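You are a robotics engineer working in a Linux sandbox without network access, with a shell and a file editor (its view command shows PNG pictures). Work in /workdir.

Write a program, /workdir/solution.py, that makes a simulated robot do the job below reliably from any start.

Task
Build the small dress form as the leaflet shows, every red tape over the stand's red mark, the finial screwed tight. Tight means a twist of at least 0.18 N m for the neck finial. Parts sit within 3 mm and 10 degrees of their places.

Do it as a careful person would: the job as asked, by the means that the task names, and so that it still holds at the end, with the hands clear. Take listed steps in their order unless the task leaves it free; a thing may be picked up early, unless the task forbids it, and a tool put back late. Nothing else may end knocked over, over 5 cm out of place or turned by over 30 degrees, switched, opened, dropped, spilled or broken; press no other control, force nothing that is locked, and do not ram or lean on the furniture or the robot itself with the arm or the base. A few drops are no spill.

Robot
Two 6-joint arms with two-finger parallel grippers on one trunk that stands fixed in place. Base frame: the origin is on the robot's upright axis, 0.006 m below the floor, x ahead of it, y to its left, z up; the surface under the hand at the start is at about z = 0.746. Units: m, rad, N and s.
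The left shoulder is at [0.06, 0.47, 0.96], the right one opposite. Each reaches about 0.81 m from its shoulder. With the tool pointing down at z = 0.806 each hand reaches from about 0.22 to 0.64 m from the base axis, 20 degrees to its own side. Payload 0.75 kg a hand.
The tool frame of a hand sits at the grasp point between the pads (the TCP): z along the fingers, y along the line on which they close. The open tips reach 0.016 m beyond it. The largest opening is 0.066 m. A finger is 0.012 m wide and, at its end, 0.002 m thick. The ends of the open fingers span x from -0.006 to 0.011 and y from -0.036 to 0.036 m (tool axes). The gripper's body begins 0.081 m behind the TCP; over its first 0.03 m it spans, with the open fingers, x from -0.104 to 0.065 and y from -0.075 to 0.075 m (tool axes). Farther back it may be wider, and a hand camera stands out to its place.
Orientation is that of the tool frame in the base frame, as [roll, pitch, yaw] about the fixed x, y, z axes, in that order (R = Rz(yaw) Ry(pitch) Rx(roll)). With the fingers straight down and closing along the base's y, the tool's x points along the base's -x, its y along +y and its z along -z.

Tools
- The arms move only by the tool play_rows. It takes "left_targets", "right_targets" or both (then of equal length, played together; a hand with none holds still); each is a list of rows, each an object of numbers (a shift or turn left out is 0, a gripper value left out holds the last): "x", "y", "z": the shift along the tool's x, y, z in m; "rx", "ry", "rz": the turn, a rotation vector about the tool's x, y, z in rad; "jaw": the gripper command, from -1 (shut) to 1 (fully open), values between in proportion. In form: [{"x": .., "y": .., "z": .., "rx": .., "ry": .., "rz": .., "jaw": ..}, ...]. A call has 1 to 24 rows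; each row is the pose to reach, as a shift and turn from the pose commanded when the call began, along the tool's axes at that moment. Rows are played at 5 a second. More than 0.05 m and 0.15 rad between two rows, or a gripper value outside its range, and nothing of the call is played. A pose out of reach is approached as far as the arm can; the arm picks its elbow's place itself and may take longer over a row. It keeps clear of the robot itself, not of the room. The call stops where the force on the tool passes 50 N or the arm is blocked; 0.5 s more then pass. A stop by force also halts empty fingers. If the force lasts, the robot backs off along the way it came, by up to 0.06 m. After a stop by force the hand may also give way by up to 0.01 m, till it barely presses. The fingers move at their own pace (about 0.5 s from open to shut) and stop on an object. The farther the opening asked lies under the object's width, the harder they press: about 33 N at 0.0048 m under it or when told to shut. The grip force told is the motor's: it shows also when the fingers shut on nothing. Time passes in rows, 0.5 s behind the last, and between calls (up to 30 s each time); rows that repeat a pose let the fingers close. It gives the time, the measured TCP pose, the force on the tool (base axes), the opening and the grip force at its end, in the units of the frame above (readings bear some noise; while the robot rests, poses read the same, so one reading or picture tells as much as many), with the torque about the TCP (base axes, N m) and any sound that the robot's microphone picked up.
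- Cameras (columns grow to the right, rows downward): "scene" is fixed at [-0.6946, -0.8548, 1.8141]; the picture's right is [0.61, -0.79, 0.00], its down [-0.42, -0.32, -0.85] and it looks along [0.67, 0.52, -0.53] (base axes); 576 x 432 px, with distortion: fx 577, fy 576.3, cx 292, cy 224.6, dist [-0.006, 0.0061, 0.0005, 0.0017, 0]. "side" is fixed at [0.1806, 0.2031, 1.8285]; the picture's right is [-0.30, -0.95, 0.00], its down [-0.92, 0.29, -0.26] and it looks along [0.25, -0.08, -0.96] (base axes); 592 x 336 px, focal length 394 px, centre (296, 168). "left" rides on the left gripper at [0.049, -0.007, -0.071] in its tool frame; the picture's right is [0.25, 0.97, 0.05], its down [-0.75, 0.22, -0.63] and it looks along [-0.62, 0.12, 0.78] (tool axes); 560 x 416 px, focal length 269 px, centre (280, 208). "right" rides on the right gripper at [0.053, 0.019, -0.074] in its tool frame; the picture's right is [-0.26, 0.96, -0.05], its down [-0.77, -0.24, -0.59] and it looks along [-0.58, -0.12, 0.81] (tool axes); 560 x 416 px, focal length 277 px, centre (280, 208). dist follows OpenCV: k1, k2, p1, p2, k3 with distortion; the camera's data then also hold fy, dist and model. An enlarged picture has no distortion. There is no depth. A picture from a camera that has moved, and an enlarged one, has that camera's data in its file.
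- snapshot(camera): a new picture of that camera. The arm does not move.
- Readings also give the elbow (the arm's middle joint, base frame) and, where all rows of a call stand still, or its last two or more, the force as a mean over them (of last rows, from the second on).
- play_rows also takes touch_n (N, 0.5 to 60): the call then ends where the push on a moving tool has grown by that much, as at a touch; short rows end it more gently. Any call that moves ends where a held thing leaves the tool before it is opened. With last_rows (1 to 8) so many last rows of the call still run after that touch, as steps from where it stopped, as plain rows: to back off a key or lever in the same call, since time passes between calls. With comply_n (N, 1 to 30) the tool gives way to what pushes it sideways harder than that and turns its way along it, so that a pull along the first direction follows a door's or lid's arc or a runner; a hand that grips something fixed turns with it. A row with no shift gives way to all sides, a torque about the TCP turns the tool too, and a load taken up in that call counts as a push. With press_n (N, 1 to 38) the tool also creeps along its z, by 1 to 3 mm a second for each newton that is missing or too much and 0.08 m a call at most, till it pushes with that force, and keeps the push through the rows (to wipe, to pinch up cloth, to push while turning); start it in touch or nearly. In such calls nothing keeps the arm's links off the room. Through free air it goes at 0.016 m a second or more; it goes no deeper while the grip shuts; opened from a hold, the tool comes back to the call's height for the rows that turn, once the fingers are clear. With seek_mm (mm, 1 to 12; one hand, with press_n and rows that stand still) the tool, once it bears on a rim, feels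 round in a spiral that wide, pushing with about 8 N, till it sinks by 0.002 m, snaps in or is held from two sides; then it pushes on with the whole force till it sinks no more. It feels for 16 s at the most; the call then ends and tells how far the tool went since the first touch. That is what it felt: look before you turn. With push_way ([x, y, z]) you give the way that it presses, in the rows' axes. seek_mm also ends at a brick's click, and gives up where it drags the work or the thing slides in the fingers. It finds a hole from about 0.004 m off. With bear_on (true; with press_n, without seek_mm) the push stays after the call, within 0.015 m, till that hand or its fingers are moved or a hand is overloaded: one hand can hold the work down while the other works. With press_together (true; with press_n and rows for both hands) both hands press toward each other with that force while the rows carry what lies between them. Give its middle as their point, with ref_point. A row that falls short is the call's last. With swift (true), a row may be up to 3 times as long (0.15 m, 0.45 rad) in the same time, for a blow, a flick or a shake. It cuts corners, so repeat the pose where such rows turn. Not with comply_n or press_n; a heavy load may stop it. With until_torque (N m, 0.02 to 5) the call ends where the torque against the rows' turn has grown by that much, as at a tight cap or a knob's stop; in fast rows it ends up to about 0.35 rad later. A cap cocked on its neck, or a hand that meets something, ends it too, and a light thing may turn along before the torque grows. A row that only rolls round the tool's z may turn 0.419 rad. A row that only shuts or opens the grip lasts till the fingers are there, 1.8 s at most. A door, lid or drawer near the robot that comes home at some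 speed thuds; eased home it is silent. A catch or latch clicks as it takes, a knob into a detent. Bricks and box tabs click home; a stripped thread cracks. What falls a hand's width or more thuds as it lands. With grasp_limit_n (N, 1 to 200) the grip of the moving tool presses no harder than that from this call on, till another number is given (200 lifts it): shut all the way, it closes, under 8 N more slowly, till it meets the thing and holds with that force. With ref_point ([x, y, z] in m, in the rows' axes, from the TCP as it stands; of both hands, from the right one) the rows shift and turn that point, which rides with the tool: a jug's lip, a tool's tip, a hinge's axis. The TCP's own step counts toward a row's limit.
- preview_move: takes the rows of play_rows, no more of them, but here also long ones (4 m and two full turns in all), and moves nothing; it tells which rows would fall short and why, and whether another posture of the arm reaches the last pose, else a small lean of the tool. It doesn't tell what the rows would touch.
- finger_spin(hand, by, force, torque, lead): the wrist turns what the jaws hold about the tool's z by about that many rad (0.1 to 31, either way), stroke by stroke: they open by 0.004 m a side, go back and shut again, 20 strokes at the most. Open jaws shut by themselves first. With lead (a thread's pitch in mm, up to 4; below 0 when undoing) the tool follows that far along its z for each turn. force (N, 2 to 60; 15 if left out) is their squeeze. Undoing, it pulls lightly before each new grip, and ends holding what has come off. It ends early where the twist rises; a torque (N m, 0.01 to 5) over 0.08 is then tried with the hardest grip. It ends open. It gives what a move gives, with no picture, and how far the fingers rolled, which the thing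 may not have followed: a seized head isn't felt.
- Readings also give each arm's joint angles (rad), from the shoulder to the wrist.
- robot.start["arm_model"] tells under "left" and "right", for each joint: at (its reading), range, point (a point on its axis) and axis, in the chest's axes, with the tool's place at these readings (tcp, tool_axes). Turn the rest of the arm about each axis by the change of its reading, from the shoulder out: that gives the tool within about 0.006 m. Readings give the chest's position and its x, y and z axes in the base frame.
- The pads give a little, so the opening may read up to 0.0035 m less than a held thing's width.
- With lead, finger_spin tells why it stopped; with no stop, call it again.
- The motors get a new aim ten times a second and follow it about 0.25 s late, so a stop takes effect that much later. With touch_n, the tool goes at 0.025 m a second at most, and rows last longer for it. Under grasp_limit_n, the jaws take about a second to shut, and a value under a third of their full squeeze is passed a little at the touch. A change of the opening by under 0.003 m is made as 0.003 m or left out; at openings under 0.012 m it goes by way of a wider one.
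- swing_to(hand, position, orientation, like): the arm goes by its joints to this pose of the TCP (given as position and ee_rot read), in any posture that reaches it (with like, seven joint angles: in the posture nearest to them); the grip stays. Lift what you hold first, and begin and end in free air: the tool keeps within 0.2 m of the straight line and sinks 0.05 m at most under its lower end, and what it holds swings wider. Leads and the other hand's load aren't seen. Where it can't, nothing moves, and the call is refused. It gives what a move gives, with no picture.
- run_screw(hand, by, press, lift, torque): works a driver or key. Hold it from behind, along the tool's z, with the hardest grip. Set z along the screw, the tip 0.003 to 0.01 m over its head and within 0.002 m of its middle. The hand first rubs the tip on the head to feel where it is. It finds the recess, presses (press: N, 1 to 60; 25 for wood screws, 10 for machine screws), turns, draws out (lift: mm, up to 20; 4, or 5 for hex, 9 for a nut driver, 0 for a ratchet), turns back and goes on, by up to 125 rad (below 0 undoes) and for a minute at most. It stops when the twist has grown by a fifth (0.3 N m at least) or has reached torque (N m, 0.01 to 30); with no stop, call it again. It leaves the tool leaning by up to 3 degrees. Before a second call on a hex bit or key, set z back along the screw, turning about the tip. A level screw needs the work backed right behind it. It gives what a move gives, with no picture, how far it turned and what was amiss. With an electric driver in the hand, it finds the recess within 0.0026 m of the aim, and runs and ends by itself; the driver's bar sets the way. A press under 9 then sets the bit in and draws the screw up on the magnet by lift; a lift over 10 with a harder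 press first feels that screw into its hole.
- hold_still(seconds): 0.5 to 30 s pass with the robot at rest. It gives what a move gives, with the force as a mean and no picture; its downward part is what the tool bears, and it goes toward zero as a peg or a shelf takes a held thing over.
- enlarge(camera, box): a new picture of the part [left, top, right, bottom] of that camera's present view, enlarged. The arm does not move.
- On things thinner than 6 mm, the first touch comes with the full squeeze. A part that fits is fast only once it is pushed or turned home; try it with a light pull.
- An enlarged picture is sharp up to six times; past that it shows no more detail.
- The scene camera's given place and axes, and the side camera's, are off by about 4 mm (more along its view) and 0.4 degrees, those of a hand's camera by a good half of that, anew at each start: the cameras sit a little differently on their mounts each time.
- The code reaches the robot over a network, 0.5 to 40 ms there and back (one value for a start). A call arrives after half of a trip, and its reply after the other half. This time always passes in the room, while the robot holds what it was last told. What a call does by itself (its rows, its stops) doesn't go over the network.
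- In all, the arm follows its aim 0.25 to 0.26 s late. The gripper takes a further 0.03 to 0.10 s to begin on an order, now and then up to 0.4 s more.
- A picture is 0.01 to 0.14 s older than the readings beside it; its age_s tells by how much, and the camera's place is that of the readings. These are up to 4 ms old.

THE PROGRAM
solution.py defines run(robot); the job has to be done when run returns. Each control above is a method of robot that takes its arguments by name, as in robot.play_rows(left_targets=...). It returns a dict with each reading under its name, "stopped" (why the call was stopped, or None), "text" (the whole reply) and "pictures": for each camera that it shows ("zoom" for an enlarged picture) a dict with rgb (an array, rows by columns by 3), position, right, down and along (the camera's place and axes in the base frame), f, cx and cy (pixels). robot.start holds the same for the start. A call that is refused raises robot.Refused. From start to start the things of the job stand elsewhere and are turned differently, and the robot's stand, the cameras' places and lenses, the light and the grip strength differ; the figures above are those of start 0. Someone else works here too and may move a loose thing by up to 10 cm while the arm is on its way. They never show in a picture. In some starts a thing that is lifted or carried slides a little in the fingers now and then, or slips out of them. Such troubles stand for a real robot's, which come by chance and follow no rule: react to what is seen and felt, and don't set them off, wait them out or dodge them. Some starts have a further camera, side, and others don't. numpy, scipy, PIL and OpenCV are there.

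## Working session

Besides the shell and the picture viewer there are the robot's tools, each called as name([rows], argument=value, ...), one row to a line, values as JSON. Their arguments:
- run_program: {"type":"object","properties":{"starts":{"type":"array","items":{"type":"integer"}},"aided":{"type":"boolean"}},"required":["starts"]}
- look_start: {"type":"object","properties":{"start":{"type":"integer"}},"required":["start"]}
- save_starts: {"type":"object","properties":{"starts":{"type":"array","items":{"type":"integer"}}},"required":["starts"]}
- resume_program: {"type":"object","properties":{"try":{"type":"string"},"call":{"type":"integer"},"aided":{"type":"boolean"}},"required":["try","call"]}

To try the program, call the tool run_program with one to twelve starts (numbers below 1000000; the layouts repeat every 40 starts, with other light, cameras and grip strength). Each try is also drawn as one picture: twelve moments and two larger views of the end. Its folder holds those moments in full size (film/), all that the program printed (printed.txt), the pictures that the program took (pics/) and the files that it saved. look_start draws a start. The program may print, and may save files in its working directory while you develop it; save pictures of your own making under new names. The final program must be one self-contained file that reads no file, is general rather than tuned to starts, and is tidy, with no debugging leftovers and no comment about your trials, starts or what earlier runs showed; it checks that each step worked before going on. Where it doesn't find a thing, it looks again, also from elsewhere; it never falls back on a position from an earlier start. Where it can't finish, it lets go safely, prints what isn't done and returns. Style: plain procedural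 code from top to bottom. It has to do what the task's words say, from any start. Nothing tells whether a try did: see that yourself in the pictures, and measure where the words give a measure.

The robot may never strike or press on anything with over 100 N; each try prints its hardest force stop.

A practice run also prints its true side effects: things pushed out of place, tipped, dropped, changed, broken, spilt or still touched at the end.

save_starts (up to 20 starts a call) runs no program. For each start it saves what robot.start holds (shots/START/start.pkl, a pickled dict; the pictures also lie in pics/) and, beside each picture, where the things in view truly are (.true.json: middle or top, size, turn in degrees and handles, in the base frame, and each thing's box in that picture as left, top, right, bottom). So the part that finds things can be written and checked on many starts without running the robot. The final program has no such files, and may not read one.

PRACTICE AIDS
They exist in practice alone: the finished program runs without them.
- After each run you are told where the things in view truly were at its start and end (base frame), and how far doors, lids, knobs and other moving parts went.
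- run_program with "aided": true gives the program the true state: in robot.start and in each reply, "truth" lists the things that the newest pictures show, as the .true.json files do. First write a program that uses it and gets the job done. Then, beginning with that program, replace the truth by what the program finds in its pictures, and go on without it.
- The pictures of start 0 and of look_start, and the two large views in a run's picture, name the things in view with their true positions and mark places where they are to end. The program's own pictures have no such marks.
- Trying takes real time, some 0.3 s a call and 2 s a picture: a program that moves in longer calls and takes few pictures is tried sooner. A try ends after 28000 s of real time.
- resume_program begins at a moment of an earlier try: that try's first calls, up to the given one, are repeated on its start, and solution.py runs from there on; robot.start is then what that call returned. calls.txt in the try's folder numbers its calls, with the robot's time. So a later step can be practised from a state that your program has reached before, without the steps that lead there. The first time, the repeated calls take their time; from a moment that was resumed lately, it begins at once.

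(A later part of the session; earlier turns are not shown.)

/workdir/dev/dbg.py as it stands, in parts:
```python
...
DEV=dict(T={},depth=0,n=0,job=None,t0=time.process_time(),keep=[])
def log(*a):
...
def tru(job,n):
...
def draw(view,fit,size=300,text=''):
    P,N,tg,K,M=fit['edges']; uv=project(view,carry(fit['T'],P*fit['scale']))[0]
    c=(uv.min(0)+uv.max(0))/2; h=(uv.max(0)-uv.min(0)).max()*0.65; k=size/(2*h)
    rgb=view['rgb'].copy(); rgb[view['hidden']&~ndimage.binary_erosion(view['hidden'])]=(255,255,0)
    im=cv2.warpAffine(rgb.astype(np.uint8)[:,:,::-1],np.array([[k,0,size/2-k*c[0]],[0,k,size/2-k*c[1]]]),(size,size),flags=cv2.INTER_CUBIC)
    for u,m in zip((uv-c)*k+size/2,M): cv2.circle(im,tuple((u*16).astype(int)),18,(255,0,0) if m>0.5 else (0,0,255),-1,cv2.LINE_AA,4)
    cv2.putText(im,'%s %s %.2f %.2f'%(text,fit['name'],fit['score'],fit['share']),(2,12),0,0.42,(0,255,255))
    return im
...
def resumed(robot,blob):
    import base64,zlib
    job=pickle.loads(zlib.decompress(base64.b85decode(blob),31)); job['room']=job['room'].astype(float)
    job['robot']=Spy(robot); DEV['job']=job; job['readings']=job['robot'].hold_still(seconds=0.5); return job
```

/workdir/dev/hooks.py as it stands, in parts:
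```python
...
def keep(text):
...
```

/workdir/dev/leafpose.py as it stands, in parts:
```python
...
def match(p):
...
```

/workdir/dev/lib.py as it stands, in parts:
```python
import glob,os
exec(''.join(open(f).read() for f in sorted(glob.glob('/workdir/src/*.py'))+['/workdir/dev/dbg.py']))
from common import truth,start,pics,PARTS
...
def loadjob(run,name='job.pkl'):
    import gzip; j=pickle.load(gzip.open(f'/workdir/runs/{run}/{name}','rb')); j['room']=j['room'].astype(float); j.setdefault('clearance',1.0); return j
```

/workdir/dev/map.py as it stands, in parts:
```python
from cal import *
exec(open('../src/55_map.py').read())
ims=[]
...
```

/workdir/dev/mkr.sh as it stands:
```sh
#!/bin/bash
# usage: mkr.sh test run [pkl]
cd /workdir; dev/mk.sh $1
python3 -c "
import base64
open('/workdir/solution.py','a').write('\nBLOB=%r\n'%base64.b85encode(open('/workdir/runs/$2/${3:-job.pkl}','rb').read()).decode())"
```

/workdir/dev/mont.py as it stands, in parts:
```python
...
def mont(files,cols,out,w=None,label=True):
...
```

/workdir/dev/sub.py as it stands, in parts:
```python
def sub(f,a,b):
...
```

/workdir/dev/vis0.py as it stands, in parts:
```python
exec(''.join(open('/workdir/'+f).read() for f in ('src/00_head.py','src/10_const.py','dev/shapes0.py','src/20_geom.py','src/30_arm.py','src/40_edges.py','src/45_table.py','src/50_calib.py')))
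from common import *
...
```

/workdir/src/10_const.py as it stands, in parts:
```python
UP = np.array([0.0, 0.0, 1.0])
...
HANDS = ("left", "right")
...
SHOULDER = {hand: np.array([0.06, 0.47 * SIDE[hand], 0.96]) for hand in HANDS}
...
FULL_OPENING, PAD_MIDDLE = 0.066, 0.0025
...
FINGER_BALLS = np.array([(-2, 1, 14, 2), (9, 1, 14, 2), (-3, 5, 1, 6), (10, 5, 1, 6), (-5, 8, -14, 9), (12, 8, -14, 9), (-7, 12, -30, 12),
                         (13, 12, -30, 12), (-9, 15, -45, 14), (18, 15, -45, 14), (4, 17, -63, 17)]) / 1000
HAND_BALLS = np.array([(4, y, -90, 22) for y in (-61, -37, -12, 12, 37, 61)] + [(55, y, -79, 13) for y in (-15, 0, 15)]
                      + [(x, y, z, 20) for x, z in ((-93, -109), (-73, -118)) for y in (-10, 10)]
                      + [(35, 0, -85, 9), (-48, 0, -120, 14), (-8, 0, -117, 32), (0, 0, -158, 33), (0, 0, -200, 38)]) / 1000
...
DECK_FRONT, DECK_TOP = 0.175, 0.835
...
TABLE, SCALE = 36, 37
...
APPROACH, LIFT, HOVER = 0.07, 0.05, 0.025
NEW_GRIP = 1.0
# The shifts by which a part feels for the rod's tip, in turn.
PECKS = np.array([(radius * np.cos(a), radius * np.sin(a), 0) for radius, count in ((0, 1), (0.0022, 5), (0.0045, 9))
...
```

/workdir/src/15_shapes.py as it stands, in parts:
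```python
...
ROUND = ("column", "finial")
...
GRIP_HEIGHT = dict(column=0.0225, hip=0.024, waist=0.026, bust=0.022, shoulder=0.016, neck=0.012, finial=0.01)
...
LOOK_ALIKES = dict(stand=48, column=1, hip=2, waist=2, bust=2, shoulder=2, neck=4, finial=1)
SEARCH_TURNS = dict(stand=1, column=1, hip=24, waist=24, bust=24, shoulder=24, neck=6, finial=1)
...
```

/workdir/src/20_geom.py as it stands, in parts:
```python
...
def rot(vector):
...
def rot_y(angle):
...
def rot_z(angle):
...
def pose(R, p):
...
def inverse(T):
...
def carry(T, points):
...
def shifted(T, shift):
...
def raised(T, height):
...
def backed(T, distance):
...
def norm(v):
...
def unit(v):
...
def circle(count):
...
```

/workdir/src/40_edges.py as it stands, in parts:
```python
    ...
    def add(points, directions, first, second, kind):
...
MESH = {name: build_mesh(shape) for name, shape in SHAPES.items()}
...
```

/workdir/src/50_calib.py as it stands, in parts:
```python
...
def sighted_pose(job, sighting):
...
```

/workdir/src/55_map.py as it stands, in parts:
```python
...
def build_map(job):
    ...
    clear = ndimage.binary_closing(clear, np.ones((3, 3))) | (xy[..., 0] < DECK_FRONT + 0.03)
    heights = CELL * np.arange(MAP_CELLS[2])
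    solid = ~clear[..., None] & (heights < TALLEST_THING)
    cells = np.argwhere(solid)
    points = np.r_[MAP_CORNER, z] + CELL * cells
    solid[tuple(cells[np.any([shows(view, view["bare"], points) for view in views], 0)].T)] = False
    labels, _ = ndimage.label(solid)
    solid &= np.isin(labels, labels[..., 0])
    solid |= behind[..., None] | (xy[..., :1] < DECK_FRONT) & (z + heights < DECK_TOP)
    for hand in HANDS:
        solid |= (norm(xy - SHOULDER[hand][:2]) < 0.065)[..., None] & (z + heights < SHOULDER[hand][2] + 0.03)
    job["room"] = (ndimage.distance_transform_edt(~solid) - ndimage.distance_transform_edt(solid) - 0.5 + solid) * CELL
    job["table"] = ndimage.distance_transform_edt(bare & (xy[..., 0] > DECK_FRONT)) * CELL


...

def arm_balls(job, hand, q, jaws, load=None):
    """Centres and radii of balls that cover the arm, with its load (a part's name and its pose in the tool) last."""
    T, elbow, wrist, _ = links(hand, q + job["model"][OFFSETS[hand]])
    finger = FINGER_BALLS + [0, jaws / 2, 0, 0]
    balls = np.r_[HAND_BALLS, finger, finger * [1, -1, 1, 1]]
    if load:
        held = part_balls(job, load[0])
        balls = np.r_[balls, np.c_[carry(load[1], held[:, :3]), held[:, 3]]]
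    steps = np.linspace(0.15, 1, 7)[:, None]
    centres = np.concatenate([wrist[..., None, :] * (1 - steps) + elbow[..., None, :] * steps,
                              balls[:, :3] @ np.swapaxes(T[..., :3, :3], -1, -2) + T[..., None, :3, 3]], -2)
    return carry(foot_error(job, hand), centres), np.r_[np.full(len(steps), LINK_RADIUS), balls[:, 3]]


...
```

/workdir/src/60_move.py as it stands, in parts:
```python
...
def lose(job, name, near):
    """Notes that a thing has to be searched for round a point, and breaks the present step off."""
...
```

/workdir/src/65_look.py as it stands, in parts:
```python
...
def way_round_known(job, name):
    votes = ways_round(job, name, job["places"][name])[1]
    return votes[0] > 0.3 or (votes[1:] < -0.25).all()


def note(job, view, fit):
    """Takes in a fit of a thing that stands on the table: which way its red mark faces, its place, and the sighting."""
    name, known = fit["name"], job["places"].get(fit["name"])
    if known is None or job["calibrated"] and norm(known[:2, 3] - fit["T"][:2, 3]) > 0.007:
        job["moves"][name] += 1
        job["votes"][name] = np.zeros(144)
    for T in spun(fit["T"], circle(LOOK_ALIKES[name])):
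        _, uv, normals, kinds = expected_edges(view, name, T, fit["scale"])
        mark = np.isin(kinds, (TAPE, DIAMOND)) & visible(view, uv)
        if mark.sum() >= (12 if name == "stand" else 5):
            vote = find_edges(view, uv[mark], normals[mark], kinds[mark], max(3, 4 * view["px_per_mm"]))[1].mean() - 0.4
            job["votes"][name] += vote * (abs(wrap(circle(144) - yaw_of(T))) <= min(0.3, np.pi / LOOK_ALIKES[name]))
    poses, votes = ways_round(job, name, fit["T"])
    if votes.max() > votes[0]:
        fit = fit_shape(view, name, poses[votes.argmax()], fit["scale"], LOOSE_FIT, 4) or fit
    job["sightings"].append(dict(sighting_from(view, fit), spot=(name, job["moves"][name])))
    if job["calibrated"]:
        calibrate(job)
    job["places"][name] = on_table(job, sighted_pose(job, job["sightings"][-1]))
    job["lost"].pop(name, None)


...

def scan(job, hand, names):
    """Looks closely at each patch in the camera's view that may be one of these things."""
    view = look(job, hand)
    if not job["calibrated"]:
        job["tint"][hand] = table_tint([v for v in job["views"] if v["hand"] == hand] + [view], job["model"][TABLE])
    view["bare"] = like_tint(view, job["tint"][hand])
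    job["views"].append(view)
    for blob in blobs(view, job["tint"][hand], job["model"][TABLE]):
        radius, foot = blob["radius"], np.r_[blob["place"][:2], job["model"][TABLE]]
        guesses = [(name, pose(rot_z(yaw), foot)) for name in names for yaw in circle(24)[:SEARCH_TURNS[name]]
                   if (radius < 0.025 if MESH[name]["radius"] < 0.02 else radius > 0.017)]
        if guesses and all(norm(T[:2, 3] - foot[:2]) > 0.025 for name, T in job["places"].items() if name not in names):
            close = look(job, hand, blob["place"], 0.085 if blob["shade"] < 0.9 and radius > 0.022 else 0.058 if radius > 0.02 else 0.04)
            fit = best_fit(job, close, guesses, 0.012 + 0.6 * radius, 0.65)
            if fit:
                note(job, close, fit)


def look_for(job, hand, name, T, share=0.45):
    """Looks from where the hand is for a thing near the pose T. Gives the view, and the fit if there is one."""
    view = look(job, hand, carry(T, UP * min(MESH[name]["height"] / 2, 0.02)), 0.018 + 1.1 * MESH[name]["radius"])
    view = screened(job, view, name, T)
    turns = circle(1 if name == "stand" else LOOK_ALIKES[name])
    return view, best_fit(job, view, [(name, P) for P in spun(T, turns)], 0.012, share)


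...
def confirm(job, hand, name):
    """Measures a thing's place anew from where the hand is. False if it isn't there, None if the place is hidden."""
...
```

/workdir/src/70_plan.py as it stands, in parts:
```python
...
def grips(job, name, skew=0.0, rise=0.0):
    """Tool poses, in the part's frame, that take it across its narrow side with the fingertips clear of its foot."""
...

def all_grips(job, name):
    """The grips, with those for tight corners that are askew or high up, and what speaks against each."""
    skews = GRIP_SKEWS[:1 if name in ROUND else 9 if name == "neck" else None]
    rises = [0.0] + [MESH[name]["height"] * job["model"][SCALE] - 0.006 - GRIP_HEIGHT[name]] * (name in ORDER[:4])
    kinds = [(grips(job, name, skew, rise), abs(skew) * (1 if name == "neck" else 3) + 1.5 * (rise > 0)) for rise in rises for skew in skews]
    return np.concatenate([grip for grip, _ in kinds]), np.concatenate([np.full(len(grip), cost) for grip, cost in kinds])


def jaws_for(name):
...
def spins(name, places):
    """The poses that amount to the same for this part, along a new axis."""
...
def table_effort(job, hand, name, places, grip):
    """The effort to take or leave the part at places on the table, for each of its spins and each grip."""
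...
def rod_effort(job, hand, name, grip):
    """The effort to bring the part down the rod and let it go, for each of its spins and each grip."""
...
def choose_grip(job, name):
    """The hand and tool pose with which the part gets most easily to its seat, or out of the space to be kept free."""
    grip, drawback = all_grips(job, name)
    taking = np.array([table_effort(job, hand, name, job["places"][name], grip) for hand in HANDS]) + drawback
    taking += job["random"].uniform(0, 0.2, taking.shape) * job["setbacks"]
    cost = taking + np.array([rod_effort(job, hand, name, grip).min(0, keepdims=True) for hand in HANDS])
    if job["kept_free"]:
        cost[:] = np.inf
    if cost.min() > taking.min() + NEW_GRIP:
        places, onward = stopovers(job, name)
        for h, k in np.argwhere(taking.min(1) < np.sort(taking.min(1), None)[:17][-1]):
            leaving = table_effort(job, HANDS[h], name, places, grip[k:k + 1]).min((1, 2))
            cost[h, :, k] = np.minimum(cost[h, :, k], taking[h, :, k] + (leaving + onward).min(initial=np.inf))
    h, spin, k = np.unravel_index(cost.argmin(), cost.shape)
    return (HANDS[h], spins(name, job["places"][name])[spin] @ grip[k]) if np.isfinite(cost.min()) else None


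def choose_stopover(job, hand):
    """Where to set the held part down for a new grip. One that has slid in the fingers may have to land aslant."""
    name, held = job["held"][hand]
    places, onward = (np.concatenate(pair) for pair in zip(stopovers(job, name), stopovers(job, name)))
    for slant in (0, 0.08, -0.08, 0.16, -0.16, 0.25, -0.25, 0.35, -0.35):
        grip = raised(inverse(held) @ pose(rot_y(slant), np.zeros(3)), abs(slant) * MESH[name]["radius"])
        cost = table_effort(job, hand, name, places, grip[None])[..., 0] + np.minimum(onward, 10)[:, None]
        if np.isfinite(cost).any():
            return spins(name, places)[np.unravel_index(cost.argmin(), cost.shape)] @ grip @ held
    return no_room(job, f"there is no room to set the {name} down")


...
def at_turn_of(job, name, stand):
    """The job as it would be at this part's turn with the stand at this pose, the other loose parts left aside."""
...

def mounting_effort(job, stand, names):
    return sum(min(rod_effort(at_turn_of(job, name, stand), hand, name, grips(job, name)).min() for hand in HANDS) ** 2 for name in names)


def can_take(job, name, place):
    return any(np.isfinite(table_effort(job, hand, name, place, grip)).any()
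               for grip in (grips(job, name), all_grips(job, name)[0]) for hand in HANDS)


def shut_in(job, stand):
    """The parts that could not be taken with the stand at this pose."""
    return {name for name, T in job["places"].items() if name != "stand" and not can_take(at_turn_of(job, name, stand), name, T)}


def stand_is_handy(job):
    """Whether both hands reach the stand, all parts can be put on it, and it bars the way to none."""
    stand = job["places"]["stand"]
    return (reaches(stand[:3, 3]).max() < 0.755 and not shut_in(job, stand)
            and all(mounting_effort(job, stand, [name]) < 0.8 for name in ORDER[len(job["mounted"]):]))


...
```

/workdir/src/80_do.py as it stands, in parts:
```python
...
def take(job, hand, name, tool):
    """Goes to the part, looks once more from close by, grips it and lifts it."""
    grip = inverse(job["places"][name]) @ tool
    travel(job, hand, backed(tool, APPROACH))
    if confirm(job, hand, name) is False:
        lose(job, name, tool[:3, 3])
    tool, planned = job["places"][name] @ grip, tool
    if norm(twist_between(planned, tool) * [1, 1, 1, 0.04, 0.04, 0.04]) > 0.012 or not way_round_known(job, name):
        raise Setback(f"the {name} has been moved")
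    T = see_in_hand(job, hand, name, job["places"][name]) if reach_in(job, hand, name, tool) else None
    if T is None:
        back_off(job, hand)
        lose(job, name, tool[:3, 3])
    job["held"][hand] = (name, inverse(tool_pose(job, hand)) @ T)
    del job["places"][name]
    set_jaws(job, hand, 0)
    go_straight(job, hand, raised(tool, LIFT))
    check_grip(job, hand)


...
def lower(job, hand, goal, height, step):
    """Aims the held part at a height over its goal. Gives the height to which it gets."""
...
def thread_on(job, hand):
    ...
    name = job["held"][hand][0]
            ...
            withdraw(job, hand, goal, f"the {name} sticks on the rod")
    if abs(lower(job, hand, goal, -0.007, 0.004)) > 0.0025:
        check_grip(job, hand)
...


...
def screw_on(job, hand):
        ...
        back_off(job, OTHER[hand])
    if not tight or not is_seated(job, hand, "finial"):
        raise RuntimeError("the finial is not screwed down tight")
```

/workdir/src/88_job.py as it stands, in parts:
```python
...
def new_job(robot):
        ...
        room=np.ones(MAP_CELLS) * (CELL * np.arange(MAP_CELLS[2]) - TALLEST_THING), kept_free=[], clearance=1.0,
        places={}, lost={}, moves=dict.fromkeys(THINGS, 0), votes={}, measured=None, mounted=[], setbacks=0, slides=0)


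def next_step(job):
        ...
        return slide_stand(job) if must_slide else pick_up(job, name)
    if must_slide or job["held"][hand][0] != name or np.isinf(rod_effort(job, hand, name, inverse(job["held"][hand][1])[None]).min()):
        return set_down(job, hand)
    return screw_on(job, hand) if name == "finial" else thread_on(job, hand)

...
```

```bash
cd /workdir/dev; cat > tmpa.py <<'E'
import re,glob,numpy as np,collections
D=collections.defaultdict(list)
for f in glob.glob('/workdir/runs/03[015]*/log.txt'):
    for l in open(f):
        m=re.match(r'\s*look \d+ \w+ (\w+) True .*off \[(.*?)\]',l)
        if m: v=np.array(m[2].split(),float); D[m[1]].append((np.hypot(v[3],v[4]),abs(v[2]))) if abs(v[5])<30 else 0
for n,v in D.items(): print(n,len(v),np.percentile(v,[50,90,99,100],axis=0).T.round(1).tolist())
E
python3 tmpa.py; cat > tmpe.py <<'E'
from sub import sub
# margins
sub('src/70_plan.py','''def mounting_effort(job, stand, names):
    return sum(min(rod_effort(at_turn_of(job, name, stand), hand, name, grips(job, name)).min() for hand in HANDS) ** 2 for name in names)
''','''def mounting_effort(job, stand, names, drift=DRIFT):
    """The effort to put these parts on, should the stand creep away from the arm meanwhile."""
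    crept = {hand: shifted(stand, unit((stand[:3, 3] - SHOULDER[hand]) * [1, 1, 0]) * drift * job["clearance"]) for hand in HANDS}
    return sum(min(rod_effort(at_turn_of(job, name, crept[hand]), hand, name, grips(job, name)).min() for hand in HANDS) ** 2
               for name in names)
''')
sub('src/70_plan.py','''def shut_in(job, stand):
    """The parts that could not be taken with the stand at this pose."""
    return {name for name, T in job["places"].items() if name != "stand" and not can_take(at_turn_of(job, name, stand), name, T)}
''','''def shut_in(job, stand, drift=DRIFT):
    """The parts that could not be taken with the stand near this pose."""
    return {name for name, T in job["places"].items() for crept in shifted(stand, rot_z(circle(4))[..., 0] * drift * job["clearance"])
            if name != "stand" and not can_take(at_turn_of(job, name, crept), name, T)}
''')
sub('src/70_plan.py','''not shut_in(job, stand)
            and all(mounting_effort(job, stand, [name]) < 0.8''','''not shut_in(job, stand, 0.6 * DRIFT)
            and all(mounting_effort(job, stand, [name], 0.6 * DRIFT) < 0.8''')
sub('src/70_plan.py','''    return any(np.isfinite(table_effort(job, hand, name, place, grip)).any()
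               for grip in (grips(job, name), all_grips(job, name)[0]) for hand in HANDS)
''','''    return any(np.isfinite(table_effort(job, hand, name, place, all_grips(job, name)[0] if awkward else grips(job, name))).any()
               for awkward in (False, True) for hand in HANDS)
''')
sub('src/10_const.py','''NEW_GRIP = 1.0
''','''# What a new grip costs in planning, and how far the stand may creep while the parts are put on.
NEW_GRIP, DRIFT = 1.0, 0.014
''')
sub('src/80_do.py','lower(job, hand, goal, -0.007, 0.004)','lower(job, hand, goal, -0.004, 0.004)')
sub('src/80_do.py','''    if not tight or not is_seated''','''    job["places"]["stand"] = shifted(job["places"]["stand"], (finial - goal)[:3, 3] * [1, 1, 0])
    if not tight or not is_seated''')
sub('src/55_map.py','(xy[..., :1] < DECK_FRONT) & (z + heights < DECK_TOP)','(xy[..., :1] < DECK_FRONT + 0.016) & (z + heights < DECK_TOP + 0.016)')
# toppled parts
sub('src/65_look.py','''    return votes[0] > 0.3 or (votes[1:] < -0.25).all()
''','''    return name in job["toppled"] or votes[0] > 0.3 or (votes[1:] < -0.25).all()
''')
sub('src/65_look.py','''    name, known = fit["name"], job["places"].get(fit["name"])
    if known is None or job["calibrated"] and norm(known[:2, 3] - fit["T"][:2, 3]) > 0.007:
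        job["moves"][name] += 1
        job["votes"][name] = np.zeros(144)
''','''    name, known = fit["name"], job["places"].get(fit["name"])
    job["lost"].pop(name, None)
    job["toppled"].discard(name)
    if known is None or job["calibrated"] and norm(known[:2, 3] - fit["T"][:2, 3]) > 0.007:
        job["moves"][name] += 1
        job["votes"][name] = np.zeros(144)
    if job["calibrated"] and name != "stand" and fit["T"][2, 2] < np.cos(0.16):
        job["toppled"].add(name)
        job["places"][name] = fit["T"]
        return
''')
sub('src/65_look.py','''sighted_pose(job, job["sightings"][-1]))
    job["lost"].pop(name, None)
''','''sighted_pose(job, job["sightings"][-1]))
''')
sub('src/65_look.py','''def scan(job''','''def resting(job, name, R):
    """The poses with these axes in which a thing touches the level z = 0, its middle over the origin."""
    points = MESH[name]["V"].reshape(-1, 3) * job["model"][SCALE]
    return pose(R, -R[..., 2] * [1, 1, 0] * points[-1, 2] / 2 - (R[..., 2, :] @ points.T).min(-1)[..., None] * UP)


def ways_to_lie(job, name):
    """The poses in which a thing is searched for: upright at first, after the survey also on its side and upside down."""
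    axes = list(rot_z(circle(24)[:SEARCH_TURNS[name]]))
    if job["calibrated"] and name != "stand":
        axes += [R @ rot_y(np.pi) for R in axes if name not in ROUND]
        axes += [R @ rot_y(np.pi / 2) @ rot_z(roll) for R in rot_z(circle(24)) for roll in circle(1 if name in ROUND else 8)]
    return resting(job, name, np.array(axes))


def scan(job''')
sub('src/65_look.py','''[(name, pose(rot_z(yaw), foot)) for name in names for yaw in circle(24)[:SEARCH_TURNS[name]]
''','''[(name, T) for name in names for T in shifted(ways_to_lie(job, name), foot)
''')
sub('src/65_look.py','circle(1 if name == "stand" else LOOK_ALIKES[name])','circle(1 if name in job["toppled"] | {"stand"} else LOOK_ALIKES[name])')
sub('src/88_job.py','lost={}, ','lost={}, toppled=set(), ')
sub('src/88_job.py','''    if must_slide or job["held"][hand][0] != name or np.isinf(rod_effort(job, hand, name, inverse(job["held"][hand][1])[None]).min()):
''','''    held, T = job["held"][hand]
    if must_slide or held != name or held in job["toppled"] or np.isinf(rod_effort(job, hand, name, inverse(T)[None]).min()):
''')
sub('src/55_map.py','''def arm_balls(job, hand, q, jaws, load=None):''','''def hand_balls(jaws):
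    finger = FINGER_BALLS + [0, jaws / 2, 0, 0]
    return np.r_[HAND_BALLS, finger, finger * [1, -1, 1, 1]]


def arm_balls(job, hand, q, jaws, load=None):''')
sub('src/55_map.py','''    finger = FINGER_BALLS + [0, jaws / 2, 0, 0]
    balls = np.r_[HAND_BALLS, finger, finger * [1, -1, 1, 1]]
''','''    balls = hand_balls(jaws)
''')
sub('src/70_plan.py','''def all_grips(job, name):
    """The grips, with those for tight corners that are askew or high up, and what speaks against each."""
''','''def toppled_grips(job, name):
    """Tool poses, in the part's frame, that take it from all round: across its narrow side, or a block by its top and bottom."""
    points = MESH[name]["V"].reshape(-1, 3) * job["model"][SCALE]
    middle = np.minimum((points.min(0) + points.max(0)) / 2, GRIP_HEIGHT[name])
    R = (rot_y(circle(24)) @ rot_z(circle(2))[:, None]).reshape(-1, 3, 3)
    if jaws_for(name) == FULL_OPENING:
        R = np.r_[R, rot([np.pi / 2, 0, 0]) @ R]
    return np.concatenate([backed(pose(R, middle - PAD_MIDDLE * R[..., 0]), back) for back in (0.003, 0.011)])


def landings(job, name, grip):
    """The poses in which a part in this grip can touch down with the open hand clear of the table, the least slanted first."""
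    R = rot_z(circle(12)) @ rot_y(np.radians(np.arange(0, 181, 4))[:, None]) @ rot_z(-circle(12))
    poses, balls = resting(job, name, R.reshape(-1, 3, 3)[11:]), hand_balls(jaws_for(name))
    heights = (poses @ grip)[:, 2] @ np.c_[balls[:, :3], np.ones(len(balls))].T
    return poses[(heights > 0.0015 + 1.25 * balls[:, 3]).all(1)]


def all_grips(job, name):
    """The grips, with those for tight corners that are askew or high up, and what speaks against each."""
    if name in job["toppled"]:
        found = toppled_grips(job, name)
        return found, np.array([8 * np.arccos(landings(job, name, grip)[:, 2, 2].max(initial=-1).round(6)) for grip in found])
''')
sub('src/70_plan.py','''    if job["kept_free"]:
        cost[:]''','''    if job["kept_free"] or name in job["toppled"]:
        cost[:]''')
sub('src/70_plan.py','''            leaving = table_effort(job, HANDS[h], name, places, grip[k:k + 1]).min((1, 2))
''','''            leaving = table_effort(job, HANDS[h], name, places, landings(job, name, grip[k])[:1] @ grip[k]).min((1, 2), initial=np.inf)
''')
sub('src/70_plan.py','''One that has slid in the fingers may have to land aslant."""''','''One that lay toppled or has slid in the fingers may have to land aslant."""''')
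sub('src/70_plan.py','''    for slant in (0, 0.08, -0.08, 0.16, -0.16, 0.25, -0.25, 0.35, -0.35):
        grip = raised(inverse(held) @ pose(rot_y(slant), np.zeros(3)), abs(slant) * MESH[name]["radius"])
        cost = table_effort(job, hand, name, places, grip[None])[..., 0] + np.minimum(onward, 10)[:, None]
        if np.isfinite(cost).any():
            return spins(name, places)[np.unravel_index(cost.argmin(), cost.shape)] @ grip @ held
''','''    for landing in landings(job, name, inverse(held))[:60]:
        cost = table_effort(job, hand, name, places, landing[None] @ inverse(held))[..., 0] + np.minimum(onward, 10)[:, None]
        if np.isfinite(cost).any():
            return spins(name, places)[np.unravel_index(cost.argmin(), cost.shape)] @ landing
''')
sub('src/80_do.py','''    if confirm(job, hand, name) is False:
        lose(job, name, T[:3, 3])
''','''    if name in job["toppled"] or confirm(job, hand, name) is False:
        lose(job, name, T[:3, 3])
''')
sub('dev/lib.py',"j.setdefault('clearance',1.0);","j.setdefault('clearance',1.0); j.setdefault('toppled',set());")
sub('dev/dbg.py',"job['room']=job['room'].astype(float)\n","job['room']=job['room'].astype(float); job.setdefault('toppled',set()); job.setdefault('clearance',1.0)\n")
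E
python3 tmpe.py; cat offline.py | head -30; grep -n "SETBACK" ../runs/035_start35/log.txt ../runs/030_start18/log.txt; ls ../runs/035_start33/*.pkl ../runs/035_start35/*.pkl | xargs -n1 basename | tr '\n' ' '
```

```text
waist 123 [[0.2, 0.5, 0.9, 1.2], [0.3, 0.8, 2.1, 3.3]]
stand 882 [[0.1, 0.3, 2.5, 3.0], [0.5, 1.7, 3.6, 17.4]]
column 86 [[0.1, 0.3, 0.5, 0.6], [0.4, 1.0, 1.9, 2.5]]
hip 136 [[0.2, 0.5, 3.2, 4.6], [0.3, 1.0, 2.1, 2.2]]
bust 103 [[0.1, 0.3, 0.8, 1.1], [0.3, 1.1, 2.9, 3.3]]
shoulder 92 [[0.2, 0.4, 2.9, 4.4], [0.4, 1.1, 2.3, 3.7]]
neck 53 [[0.2, 0.4, 1.6, 2.6], [0.6, 1.2, 2.2, 2.7]]
finial 498 [[0.2, 0.6, 1.4, 2.9], [0.4, 0.8, 1.3, 2.8]]
from lib import *
def fake(s):
    T=truth(s); st=start(s)
    class R: start=st
    job=new_job(R); z=T[PARTS[0]]['foot_top_z'][0]; job['model'][TABLE]=z; job['model'][SCALE]=true_scale(s); job['calibrated']=True
    for n in THINGS: t=T[LONG[n]]; job['places'][n]=pose(rot_z(np.radians(t['yaw'])),t['centre'][:2]+[z])
    if s==21: T['dress form leaflet']=dict(centre=[0.713,0.246,0.88],yaw=-95,size=[.43,.2,.27])
    T={k:dict(dict(yaw=0,size=[.05,.05,.03]),**t) for k,t in T.items()}; t=T.get('dress form leaflet',dict(centre=[.68,.25,0],yaw=-90)); xy=cell_centres(); A=rot_z(np.radians(t['yaw']+90))[:2,:2]; d=(xy-t['centre'][:2])@A; H=CELL*np.arange(MAP_CELLS[2])
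    bare=(d[...,0]>-.475)&(d[...,0]<.125)&(d[...,1]>-.675)&(d[...,1]<.235); solid=(d[...,:1]>.135)|(xy[...,:1]<DECK_FRONT)&(z+H<DECK_TOP)
    for k,t in T.items():
        if k not in PARTS:
            e=abs((xy-t['centre'][:2])@rot_z(np.radians(t['yaw']))[:2,:2])[...,None,:]; w=np.array(t['size'][:2])/2*np.c_[H*0+1,1-H/t['size'][2]*('leaflet' in k)*0.8]+0.01
            m=(e<w).all(-1)&(H<t['size'][2]+.01); solid|=m; bare&=~m[...,0]
    for hand in HANDS: solid |= (norm(xy - SHOULDER[hand][:2]) < 0.065)[..., None] & (z + H < SHOULDER[hand][2] + 0.03)
    job["room"] = (ndimage.distance_transform_edt(~solid) - ndimage.distance_transform_edt(solid) - 0.5 + solid) * CELL
    job["table"] = ndimage.distance_transform_edt(bare & (xy[..., 0] > DECK_FRONT)) * CELL
    return job
def fakes():
    for s in range(40):
        try: j=fake(s)
        except KeyError as e: print(s,'missing',e); continue
        yield s,j
if __name__=='__main__':
    for s,job in fakes():
        o=[]; t=time.time()
        for n in ORDER:
            g=grips(job,n); r=[rod_effort(job,h,n,g).min() for h in HANDS]; p=[table_effort(job,h,n,spins(n,job['places'][n]),g).min() for h in HANDS]
            o.append('%s %s|%s'%(n[:2],'%.1f'%min(p),'%.1f'%min(r))); job['places'][n]=seat(job,n)
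        print(s,job['places']['stand'][:2,3],round(np.degrees(yaw_of(job['places']['stand']))),' '.join(o).replace('inf',' - ').replace('0.','.'))
../runs/035_start35/log.txt:88: SETBACK 372 the bust is not where it should be
../runs/030_start18/log.txt:8: SETBACK 106 the column is not where it should be
../runs/030_start18/log.txt:34: SETBACK 175 the hip is not where it should be
../runs/030_start18/log.txt:45: SETBACK 207 the hip has slid too far in the fingers
../runs/030_start18/log.txt:53: SETBACK 225 the hip is not where it should be
../runs/030_start18/log.txt:105: SETBACK 346 the bust is not where it should be
fits.pkl job.pkl job0.pkl job165.pkl job177.pkl job202.pkl job213.pkl job223.pkl job241.pkl job244.pkl rec.pkl fits.pkl job.pkl job0.pkl job184.pkl job212.pkl job231.pkl job254.pkl job273.pkl job298.pkl job314.pkl job323.pkl job337.pkl job358.pkl job370.pkl job373.pkl rec.pkl 
```

```bash
cd /workdir/dev; sed -i 's/np.cos(0.16)/np.cos(0.12)/' ../src/65_look.py; sed -i 's/(xy\[...,:1\]<DECK_FRONT)&(z+H<DECK_TOP)/(xy[...,:1]<DECK_FRONT+.016)\&(z+H<DECK_TOP+.016)/' offline.py; sed -i 's/^        c=(uv.min/&/' dbg.py; cat >> hooks.py <<'E'
_note=note
def note(job,view,fit):
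    _note(job,view,fit); n=fit['name']
    if n in job['toppled']: DEV['view'],DEV['fit']=view,fit; t=tru(job,n); log('TOPPLED',DEV['n'],n,*keep('t'),'tilt',np.degrees(np.arccos(fit['T'][2,2])),'up',fit['T'][2,:3],'mid',carry(fit['T'],UP*MESH[n]['height']/2)*1000,*((t['centre'],t['tilt']) if t else ()))
_cso=choose_stopover
def choose_stopover(job,hand):
    r=_cso(job,hand); log('STOPOVER',r[:3,3]*1000,'slant',np.degrees(np.arccos(min(r[2,2],1))),'up',r[2,:3]); return r
E
(OMP_NUM_THREADS=1 nohup python3 sim.py $(seq 0 39) > sim_out.txt 2>&1 &); cd ..; dev/mkr.sh t11 035_start35 job373.pkl
```

```text
(no output)
```

resume_program(try="035_start35", call=373, aided=true)

```text
start 35: the program ran to its end; ended at 1050 s after 349 calls; force stops 0; side effects: none; picture: runs/036_start35/film.png
truly, at the start (base frame, m): dress form stand middle [0.408, -0.015, 0.861], turned -173.0 degrees; turned column middle [0.374, -0.169, 0.762], turned -146.0 degrees; hip block middle [0.428, -0.245, 0.762], turned -107.0 degrees; waist block middle [0.527, 0.221, 0.76], turned 43.0 degrees; bust block middle [0.402, 0.34, 0.759], turned 63.0 degrees; shoulder block middle [0.564, 0.055, 0.756], turned -36.0 degrees; neck block middle [0.5, -0.287, 0.749], turned 146.0 degrees; neck finial middle [0.541, 0.369, 0.754], turned 135.0 degrees; black thread cone middle [0.635, -0.309, 0.805], turned -177.0 degrees; floss box middle [0.422, -0.527, 0.749], turned -51.0 degrees; grey thread cone middle [0.628, -0.468, 0.805], turned -67.0 degrees
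truly, at the end (base frame, m): dress form stand middle [0.375, -0.045, 0.861], turned -173.0 degrees; turned column middle [0.375, -0.044, 0.781], turned -25.0 degrees; hip block middle [0.375, -0.046, 0.825], turned -173.0 degrees; waist block middle [0.375, -0.046, 0.867], turned -173.0 degrees; bust block middle [0.344, 0.212, 0.765], turned 38.0 degrees; shoulder block middle [0.564, 0.055, 0.756], turned -36.0 degrees; neck block middle [0.5, -0.287, 0.749], turned 146.0 degrees; neck finial middle [0.541, 0.369, 0.754], turned 135.0 degrees; floss box middle [0.422, -0.527, 0.749], turned -51.0 degrees
truly, parts that move: pink mailer left inner wall turns from 90 (shut) to 0 (open) degrees: 0 at the start, 0 to 0 on the way, 0 at the end; pink mailer left wall top turns from 90 (shut) to 0 (open) degrees: 0 at the start, 0 to 0 on the way, 0 at the end; pink mailer left outer wall turns from 90 (shut) to 0 (open) degrees: -0 at the start, -0 to -0 on the way, -0 at the end; pink mailer left lid wing turns from 90 (shut) to 0 (open) degrees: 0 at the start, 0 to 0 on the way, 0 at the end; pink mailer left back ear turns from 90 (shut) to 0 (open) degrees: 0 at the start, 0 to 0 on the way, 0 at the end
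setback: the bust is not where it should be
setback: the bust is not where it should be
setback: the bust is not where it should be
setback: the bust is not where it should be
setback: the bust is not where it should be
setback: the bust is not where it should be
setback: the bust is not where it should be
setback: the bust is not where it should be
not done the bust cannot be found
```

```bash
cd /workdir; head -40 runs/036_start35/log.txt | cut -c1-200; cat > dev/fitv.py <<'E'
import pickle,sys,cv2
from mont import mont
I=pickle.load(open('/workdir/runs/%s/fits.pkl'%sys.argv[1],'rb')); a,b=map(int,sys.argv[2:4]); print(len(I))
mont([cv2.imdecode(i,1) for i in I[a:b]],6,'/workdir/dev/m.png')
E
cd dev; python3 fitv.py 036_start35 0 18; cat sim_out.txt
```

```text
 > find bust call 1 t 483 cpu 0
  TOPPLED 9 bust 0.88 1.0 tilt 102.7434 up [ 0.06  0.97 -0.22] mid [379.11 178.35 768.78] [0.383, 0.177, 0.765] 103
 > take left bust call 10 t 493 cpu 4
  look 12 left bust True 0.93 1.0 off [-1.1  0.6  0.6 -0.4 -0.8 -0.2] err [  7.5  11.2  27.   -0.6 103. ]
  TOPPLED 13 bust 0.93 1.0 tilt 103.2085 up [ 0.07  0.97 -0.23] mid [378.02 179.02 769.26] [0.383, 0.177, 0.765] 103
  in hand 18 bust 0.94 1.0 opening 0.066 moved [-0.1  0.1 -0.5  0.  -0.   0. ] err [ -3.9   2.7   1.   -0.6 103. ]
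  in hand 21 bust 0.91 1.0 opening 0.0364 moved [ 0.3 -0.4 -0.4  0.  -0.1  0.1] err [ -4.5   3.    1.6  -0.5 103. ]
 > set_down left call 21 t 509 cpu 4
  STOPOVER [300.92 238.4  761.97] slant 48.0 up [0.64 0.37 0.67]
  in hand 24 bust 0.84 1.0 opening 0.0364 moved [ 0.1  0.3 -0.   0.  -0.1 -0. ] err [-3.9  2.6  1.9  1.3 48. ]
 SETBACK 30 the bust is not where it should be
 > find bust call 30 t 526 cpu 5
  TOPPLED 36 bust 0.87 1.0 tilt 102.8519 up [ 0.05  0.97 -0.22] mid [320.03 190.11 768.16] [0.326, 0.188, 0.765] 103
 > take left bust call 38 t 533 cpu 8
  look 41 left bust True 0.9 1.0 off [ 2.6 -0.5  0.6  0.2 -0.5 -0. ] err [ -5.5  17.   26.4   0.1 103. ]
  TOPPLED 42 bust 0.9 1.0 tilt 102.9995 up [ 0.06  0.97 -0.22] mid [322.7  189.62 768.71] [0.326, 0.188, 0.765] 103
  in hand 50 bust 0.86 1.0 opening 0.066 moved [-0.3  0.  -0.3  0.   0.1  0. ] err [ -3.6   2.9   0.6   0.1 103. ]
  in hand 53 bust 0.89 1.0 opening 0.0362 moved [ 0.8 -0.7  1.5 -0.3 -0.4  0.3] err [ -3.4   2.6   0.8   0.5 103. ]
 > set_down left call 53 t 558 cpu 9
  STOPOVER [349.42 248.73 760.6 ] slant 44.0 up [0.6  0.35 0.72]
  in hand 57 bust 0.87 1.0 opening 0.0362 moved [ 0.  -0.1 -0.2 -0.1 -0.1  0. ] err [-3.5  2.7  0.9  0.2 44. ]
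 SETBACK 63 the bust is not where it should be
 > find bust call 63 t 579 cpu 11
  TOPPLED 68 bust 0.85 0.9 tilt 102.7466 up [ 0.05  0.97 -0.22] mid [391.22 224.14 769.07] [0.395, 0.223, 0.765] 103
 > take left bust call 70 t 588 cpu 13
  look 72 left bust True 0.87 1.0 off [ 0.4  0.3 -0.5  0.2  0.2 -0. ] err [-16.5   9.8  26.2  -0.4 103. ]
  TOPPLED 73 bust 0.87 1.0 tilt 103.0456 up [ 0.05  0.97 -0.23] mid [391.55 224.49 768.44] [0.395, 0.223, 0.765] 103
  in hand 83 bust 0.7 1.0 opening 0.066 moved [-0.3 -0.  -0.5  0.  -0.  -0. ] err [ -4.7   2.3   0.1  -0.5 103. ]
  in hand 86 bust 0.77 1.0 opening 0.0362 moved [ 0.7 -0.5  1.5 -1.1  0.3 -0.4] err [ -3.8   2.1   1.2  -0.6 103. ]
 > set_down left call 86 t 607 cpu 14
  STOPOVER [380.2  193.85 760.6 ] slant 44.0 up [-0.6   0.35  0.72]
  in hand 89 bust 0.87 1.0 opening 0.0362 moved [-0.1 -0.3 -0.2 -0.1 -0.1  0. ] err [-4.1  2.   1.9 -1.7 44. ]
 SETBACK 95 the bust is not where it should be
 > find bust call 95 t 625 cpu 15
  TOPPLED 104 bust 0.9 1.0 tilt 102.7203 up [ 0.04  0.97 -0.22] mid [424.25 177.88 767.91] [0.427, 0.176, 0.765] 103
 > take left bust call 105 t 634 cpu 20
  look 108 left bust True 0.95 1.0 off [ 0.8  0.4  1.2  1.7  0.3 -0.5] err [-17.4   4.5  26.7  -0.5 103. ]
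  TOPPLED 109 bust 0.95 1.0 tilt 103.2223 up [ 0.07  0.97 -0.23] mid [424.98 178.27 768.92] [0.427, 0.176, 0.765] 103
  in hand 113 bust 0.94 1.0 opening 0.066 moved [-0.1 -0.3  0.1 -0.  -0.   0. ] err [ -3.4   2.4   1.2  -0.5 103. ]
  in hand 116 bust 0.94 1.0 opening 0.0364 moved [ 0.9 -0.3 -0.2  0.4 -0.2  0. ] err [ -3.7   2.    1.8  -0.5 103. ]
48
0 12s  hi:L110> [Sl 152mm 0° 6s] co:L34 hi:L34 wa:L139 bu:R110> bu:L45 sh:R60> sh:L60 ne:L90 fi:R125^> fi:L90^
1 5s  co:R34 hi:R125> hi:R34 wa:R34 bu:R34 sh:L34s9 ne:R75^ fi:R125^> fi:R90^
2 7s  [Sl 93mm 0° 2s] co:R34 hi:R90> hi:L139 wa:L45s18 bu:R110> bu:L45 sh:L125 ne:L110 fi:L90^
3 3s  co:L34 hi:L139s18 wa:L139 bu:R60 sh:R125> sh:R60 ne:R60^ fi:L90^
4 16s  [Sl 73mm 12° 4s] co:R34 hi:R110> hi:L34 wa:L90s36> wa:L34 bu:L60 sh:R125> sh:L110 ne:R125> ne:L110 fi:L90^
5 10s  [Sr 89mm 0° 5s] co:R34 hi:R110> hi:R34 wa:L60> wa:L45 bu:L60s9 sh:R45 ne:R45s9^ fi:L90^
6 13s  [Sl 80mm 0° 3s] co:L34 hi:R110> hi:L34 wa:L110> wa:L34 bu:L75> bu:L45 sh:L75 ne:L125 fi:R125^> fi:L90^
7 16s  [Sl 141mm 0° 5s] co:R45> co:L34 hi:L34s9 wa:L45 bu:R110> bu:L45 sh:R110> sh:L110 ne:L125s27 fi:R125^> fi:L90^
8 6s  [Sl 49mm 0° 3s] co:R34 hi:L125> hi:L34 wa:R45 bu:L45 sh:R45s18 ne:L125 fi:R90^
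9 0s  !(the column cannot be reached) !(the column cannot be reached) !(the column cannot be reached) !(the column cannot be reached) !(the column cannot be reached) !(the column cannot be reached) !(the column cannot be reached) !(the column cannot be reached) !(the column cannot be reached) !(the column cannot be reached) FAIL Setback('the column cannot be reached')
10 0s  !(the column cannot be reached) !(the column cannot be reached) !(the column cannot be reached) !(the column cannot be reached) !(the column cannot be reached) !(the column cannot be reached) !(the column cannot be reached) !(the column cannot be reached) !(the column cannot be reached) !(the column cannot be reached) FAIL Setback('the column cannot be reached')
11 14s  [Sl 44mm 12° 5s] co:L34 hi:R45> hi:R34 wa:L60 bu:R45s36> bu:R45 sh:L125s27 ne:R45s9^ fi:R60^> fi:L90^
12 11s  [Sr 70mm 0° 3s] co:R34 hi:R110> hi:R34 wa:L34s9 bu:L90> bu:R45 sh:R125 ne:R125 fi:L125^> fi:R90^
13 0s  !(the column cannot be reached) !(the column cannot be reached) !(the column cannot be reached) !(the column cannot be reached) !(the column cannot be reached) !(the column cannot be reached) !(the column cannot be reached) !(the column cannot be reached) !(the column cannot be reached) !(the column cannot be reached) FAIL Setback('the column cannot be reached')
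14 11s  [Sr 31mm 0° 2s] co:R34 hi:L75> hi:L34 wa:R34 bu:L45> bu:L34 sh:R125> sh:R110 ne:R75^ fi:R125^> fi:R90^
15 10s  [Sr 222mm 12° 4s] co:R34 hi:L90> hi:R34 wa:L139s9 bu:R75> bu:R45 sh:L110> sh:R60 ne:L45s9^ fi:R90^
16 12s  [Sr 71mm 0° 4s] co:R34 hi:L34s9 wa:R90> wa:R34 bu:L110> bu:R60 sh:R60s9> sh:R125 ne:R110 fi:L125^> fi:R90^
17 13s  [Sr 75mm 0° 6s] co:L34 hi:R34 wa:L45s27> wa:R34 bu:R60s18> bu:R45 sh:L125> sh:R60 ne:R125 fi:R90^
18 3s  co:R34 hi:L90> hi:R139 wa:R60s9 bu:R45s9 sh:R110 ne:R110 fi:R90^
19 9s  co:R34 hi:R90> hi:L34 wa:L60 bu:L90> bu:L45 sh:R45s27> sh:L110 ne:R45s18^ fi:L125^> fi:L90^
20 15s  [Sl 112mm 12° 5s] co:R34 hi:L90> hi:L34 wa:L60 bu:R110> bu:L60 sh:R125> sh:L60 ne:R110> ne:R60^ fi:L90^
21 7s  [Sl 117mm 0° 4s] co:R34 hi:R90> hi:R34 wa:R34 bu:L60s9 sh:L110 ne:R45^ fi:L90^
22 13s  [Sr 158mm 0° 3s] co:L34 hi:R125> hi:L34 wa:L60 bu:L60s9 sh:R110> sh:L60 ne:R60^> ne:R125 fi:R125^> fi:L90^
23 15s  [Sr 154mm 24° 4s] co:L34 hi:R139 wa:L34s9 bu:L110> bu:R45 sh:R75s9> sh:R125 ne:L110> ne:R125 fi:L125^> fi:R90^
24 8s  co:R34 hi:R125s9> hi:R34 wa:L90> wa:R45 bu:L90> bu:L60 sh:R125 ne:R125 fi:L125^> fi:R90^
25 23s  [Sl 60mm -12° 18s] co:R34 hi:R110> hi:R34 wa:L60s9 bu:R90> bu:R34 sh:L60 ne:L60s18^ fi:L90^
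26 7s  co:L60> co:R34 hi:R139 wa:L45 bu:R45s27> bu:R45 sh:L125 ne:L75^ fi:R125^> fi:L90^
27 16s  co:L45> [Sl 119mm 0° 7s] co:L34 hi:R110> hi:L34 wa:R28s9 bu:L60 sh:R110> sh:L125 ne:R60^> ne:L60^ fi:L90^
28 13s  [Sl 44mm 12° 5s] co:L34 hi:R90> hi:L34 wa:L45 bu:L125s27> bu:L45 sh:L125 ne:L125 fi:R125^> fi:L90^
29 16s  [Sr 34mm 11° 5s] co:R34 hi:R110> hi:R34 wa:R75> wa:R34 bu:L45> bu:L34 sh:L110> sh:R125 ne:R75s9^ fi:R90^
30 6s  [Sl 114mm 0° 5s] co:R34 hi:L139 wa:R45 bu:L45s9 sh:R45 ne:R45^ fi:L90^
31 8s  co:L34 hi:L34 wa:R28s9 bu:R110> bu:L60 sh:R125> sh:L75 ne:R125s9 fi:R125^> fi:L90^
32 14s  sh:L75> [Sl 126mm 24° 7s] co:R34 hi:L34s9 wa:R75> wa:R34 bu:R110> bu:L45 sh:L125 ne:L75^ fi:R125^> fi:L90^
33 13s  [Sl 57mm 12° 4s] co:L34 hi:L139s9 wa:R60> wa:L75> wa:L34 bu:L110> bu:L45 sh:L90 ne:R45^ fi:R125^> fi:L90^
34 17s  hi:R110> [Sr 86mm 0° 6s] co:L34 hi:R34 wa:L90> wa:R45 bu:L45> bu:R45 sh:L110> sh:R125 ne:R110 fi:L125^> fi:R90^
35 14s  [Sl 57mm 0° 3s] co:R45> co:R34 hi:R34 wa:L90> wa:R45 bu:L34 sh:L60> sh:R60 ne:R125 fi:L125^> fi:R90^
36 15s  [Sr 22mm 0° 7s] co:L34 hi:L139s18> hi:R90> hi:L34 wa:L60 bu:R45s9> bu:L45 sh:L75 ne:L75^ fi:L90^
37 16s  co:L45> [Sl 200mm -24° 8s] co:L34 hi:L90> hi:R34 wa:L90> wa:R34 bu:R90> bu:R60 sh:R110 ne:R45s18^ fi:R90^
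38 6s  co:R34 hi:L34s18 wa:L34 bu:R125> bu:R45 sh:L125 ne:R45^ fi:L125^> fi:L90^
39 13s  [Sr 102mm 0° 5s] co:R34 hi:R139s9 wa:R34 bu:L90> bu:R45 sh:L110> sh:R125 ne:R125 fi:L125^> fi:R90^
```

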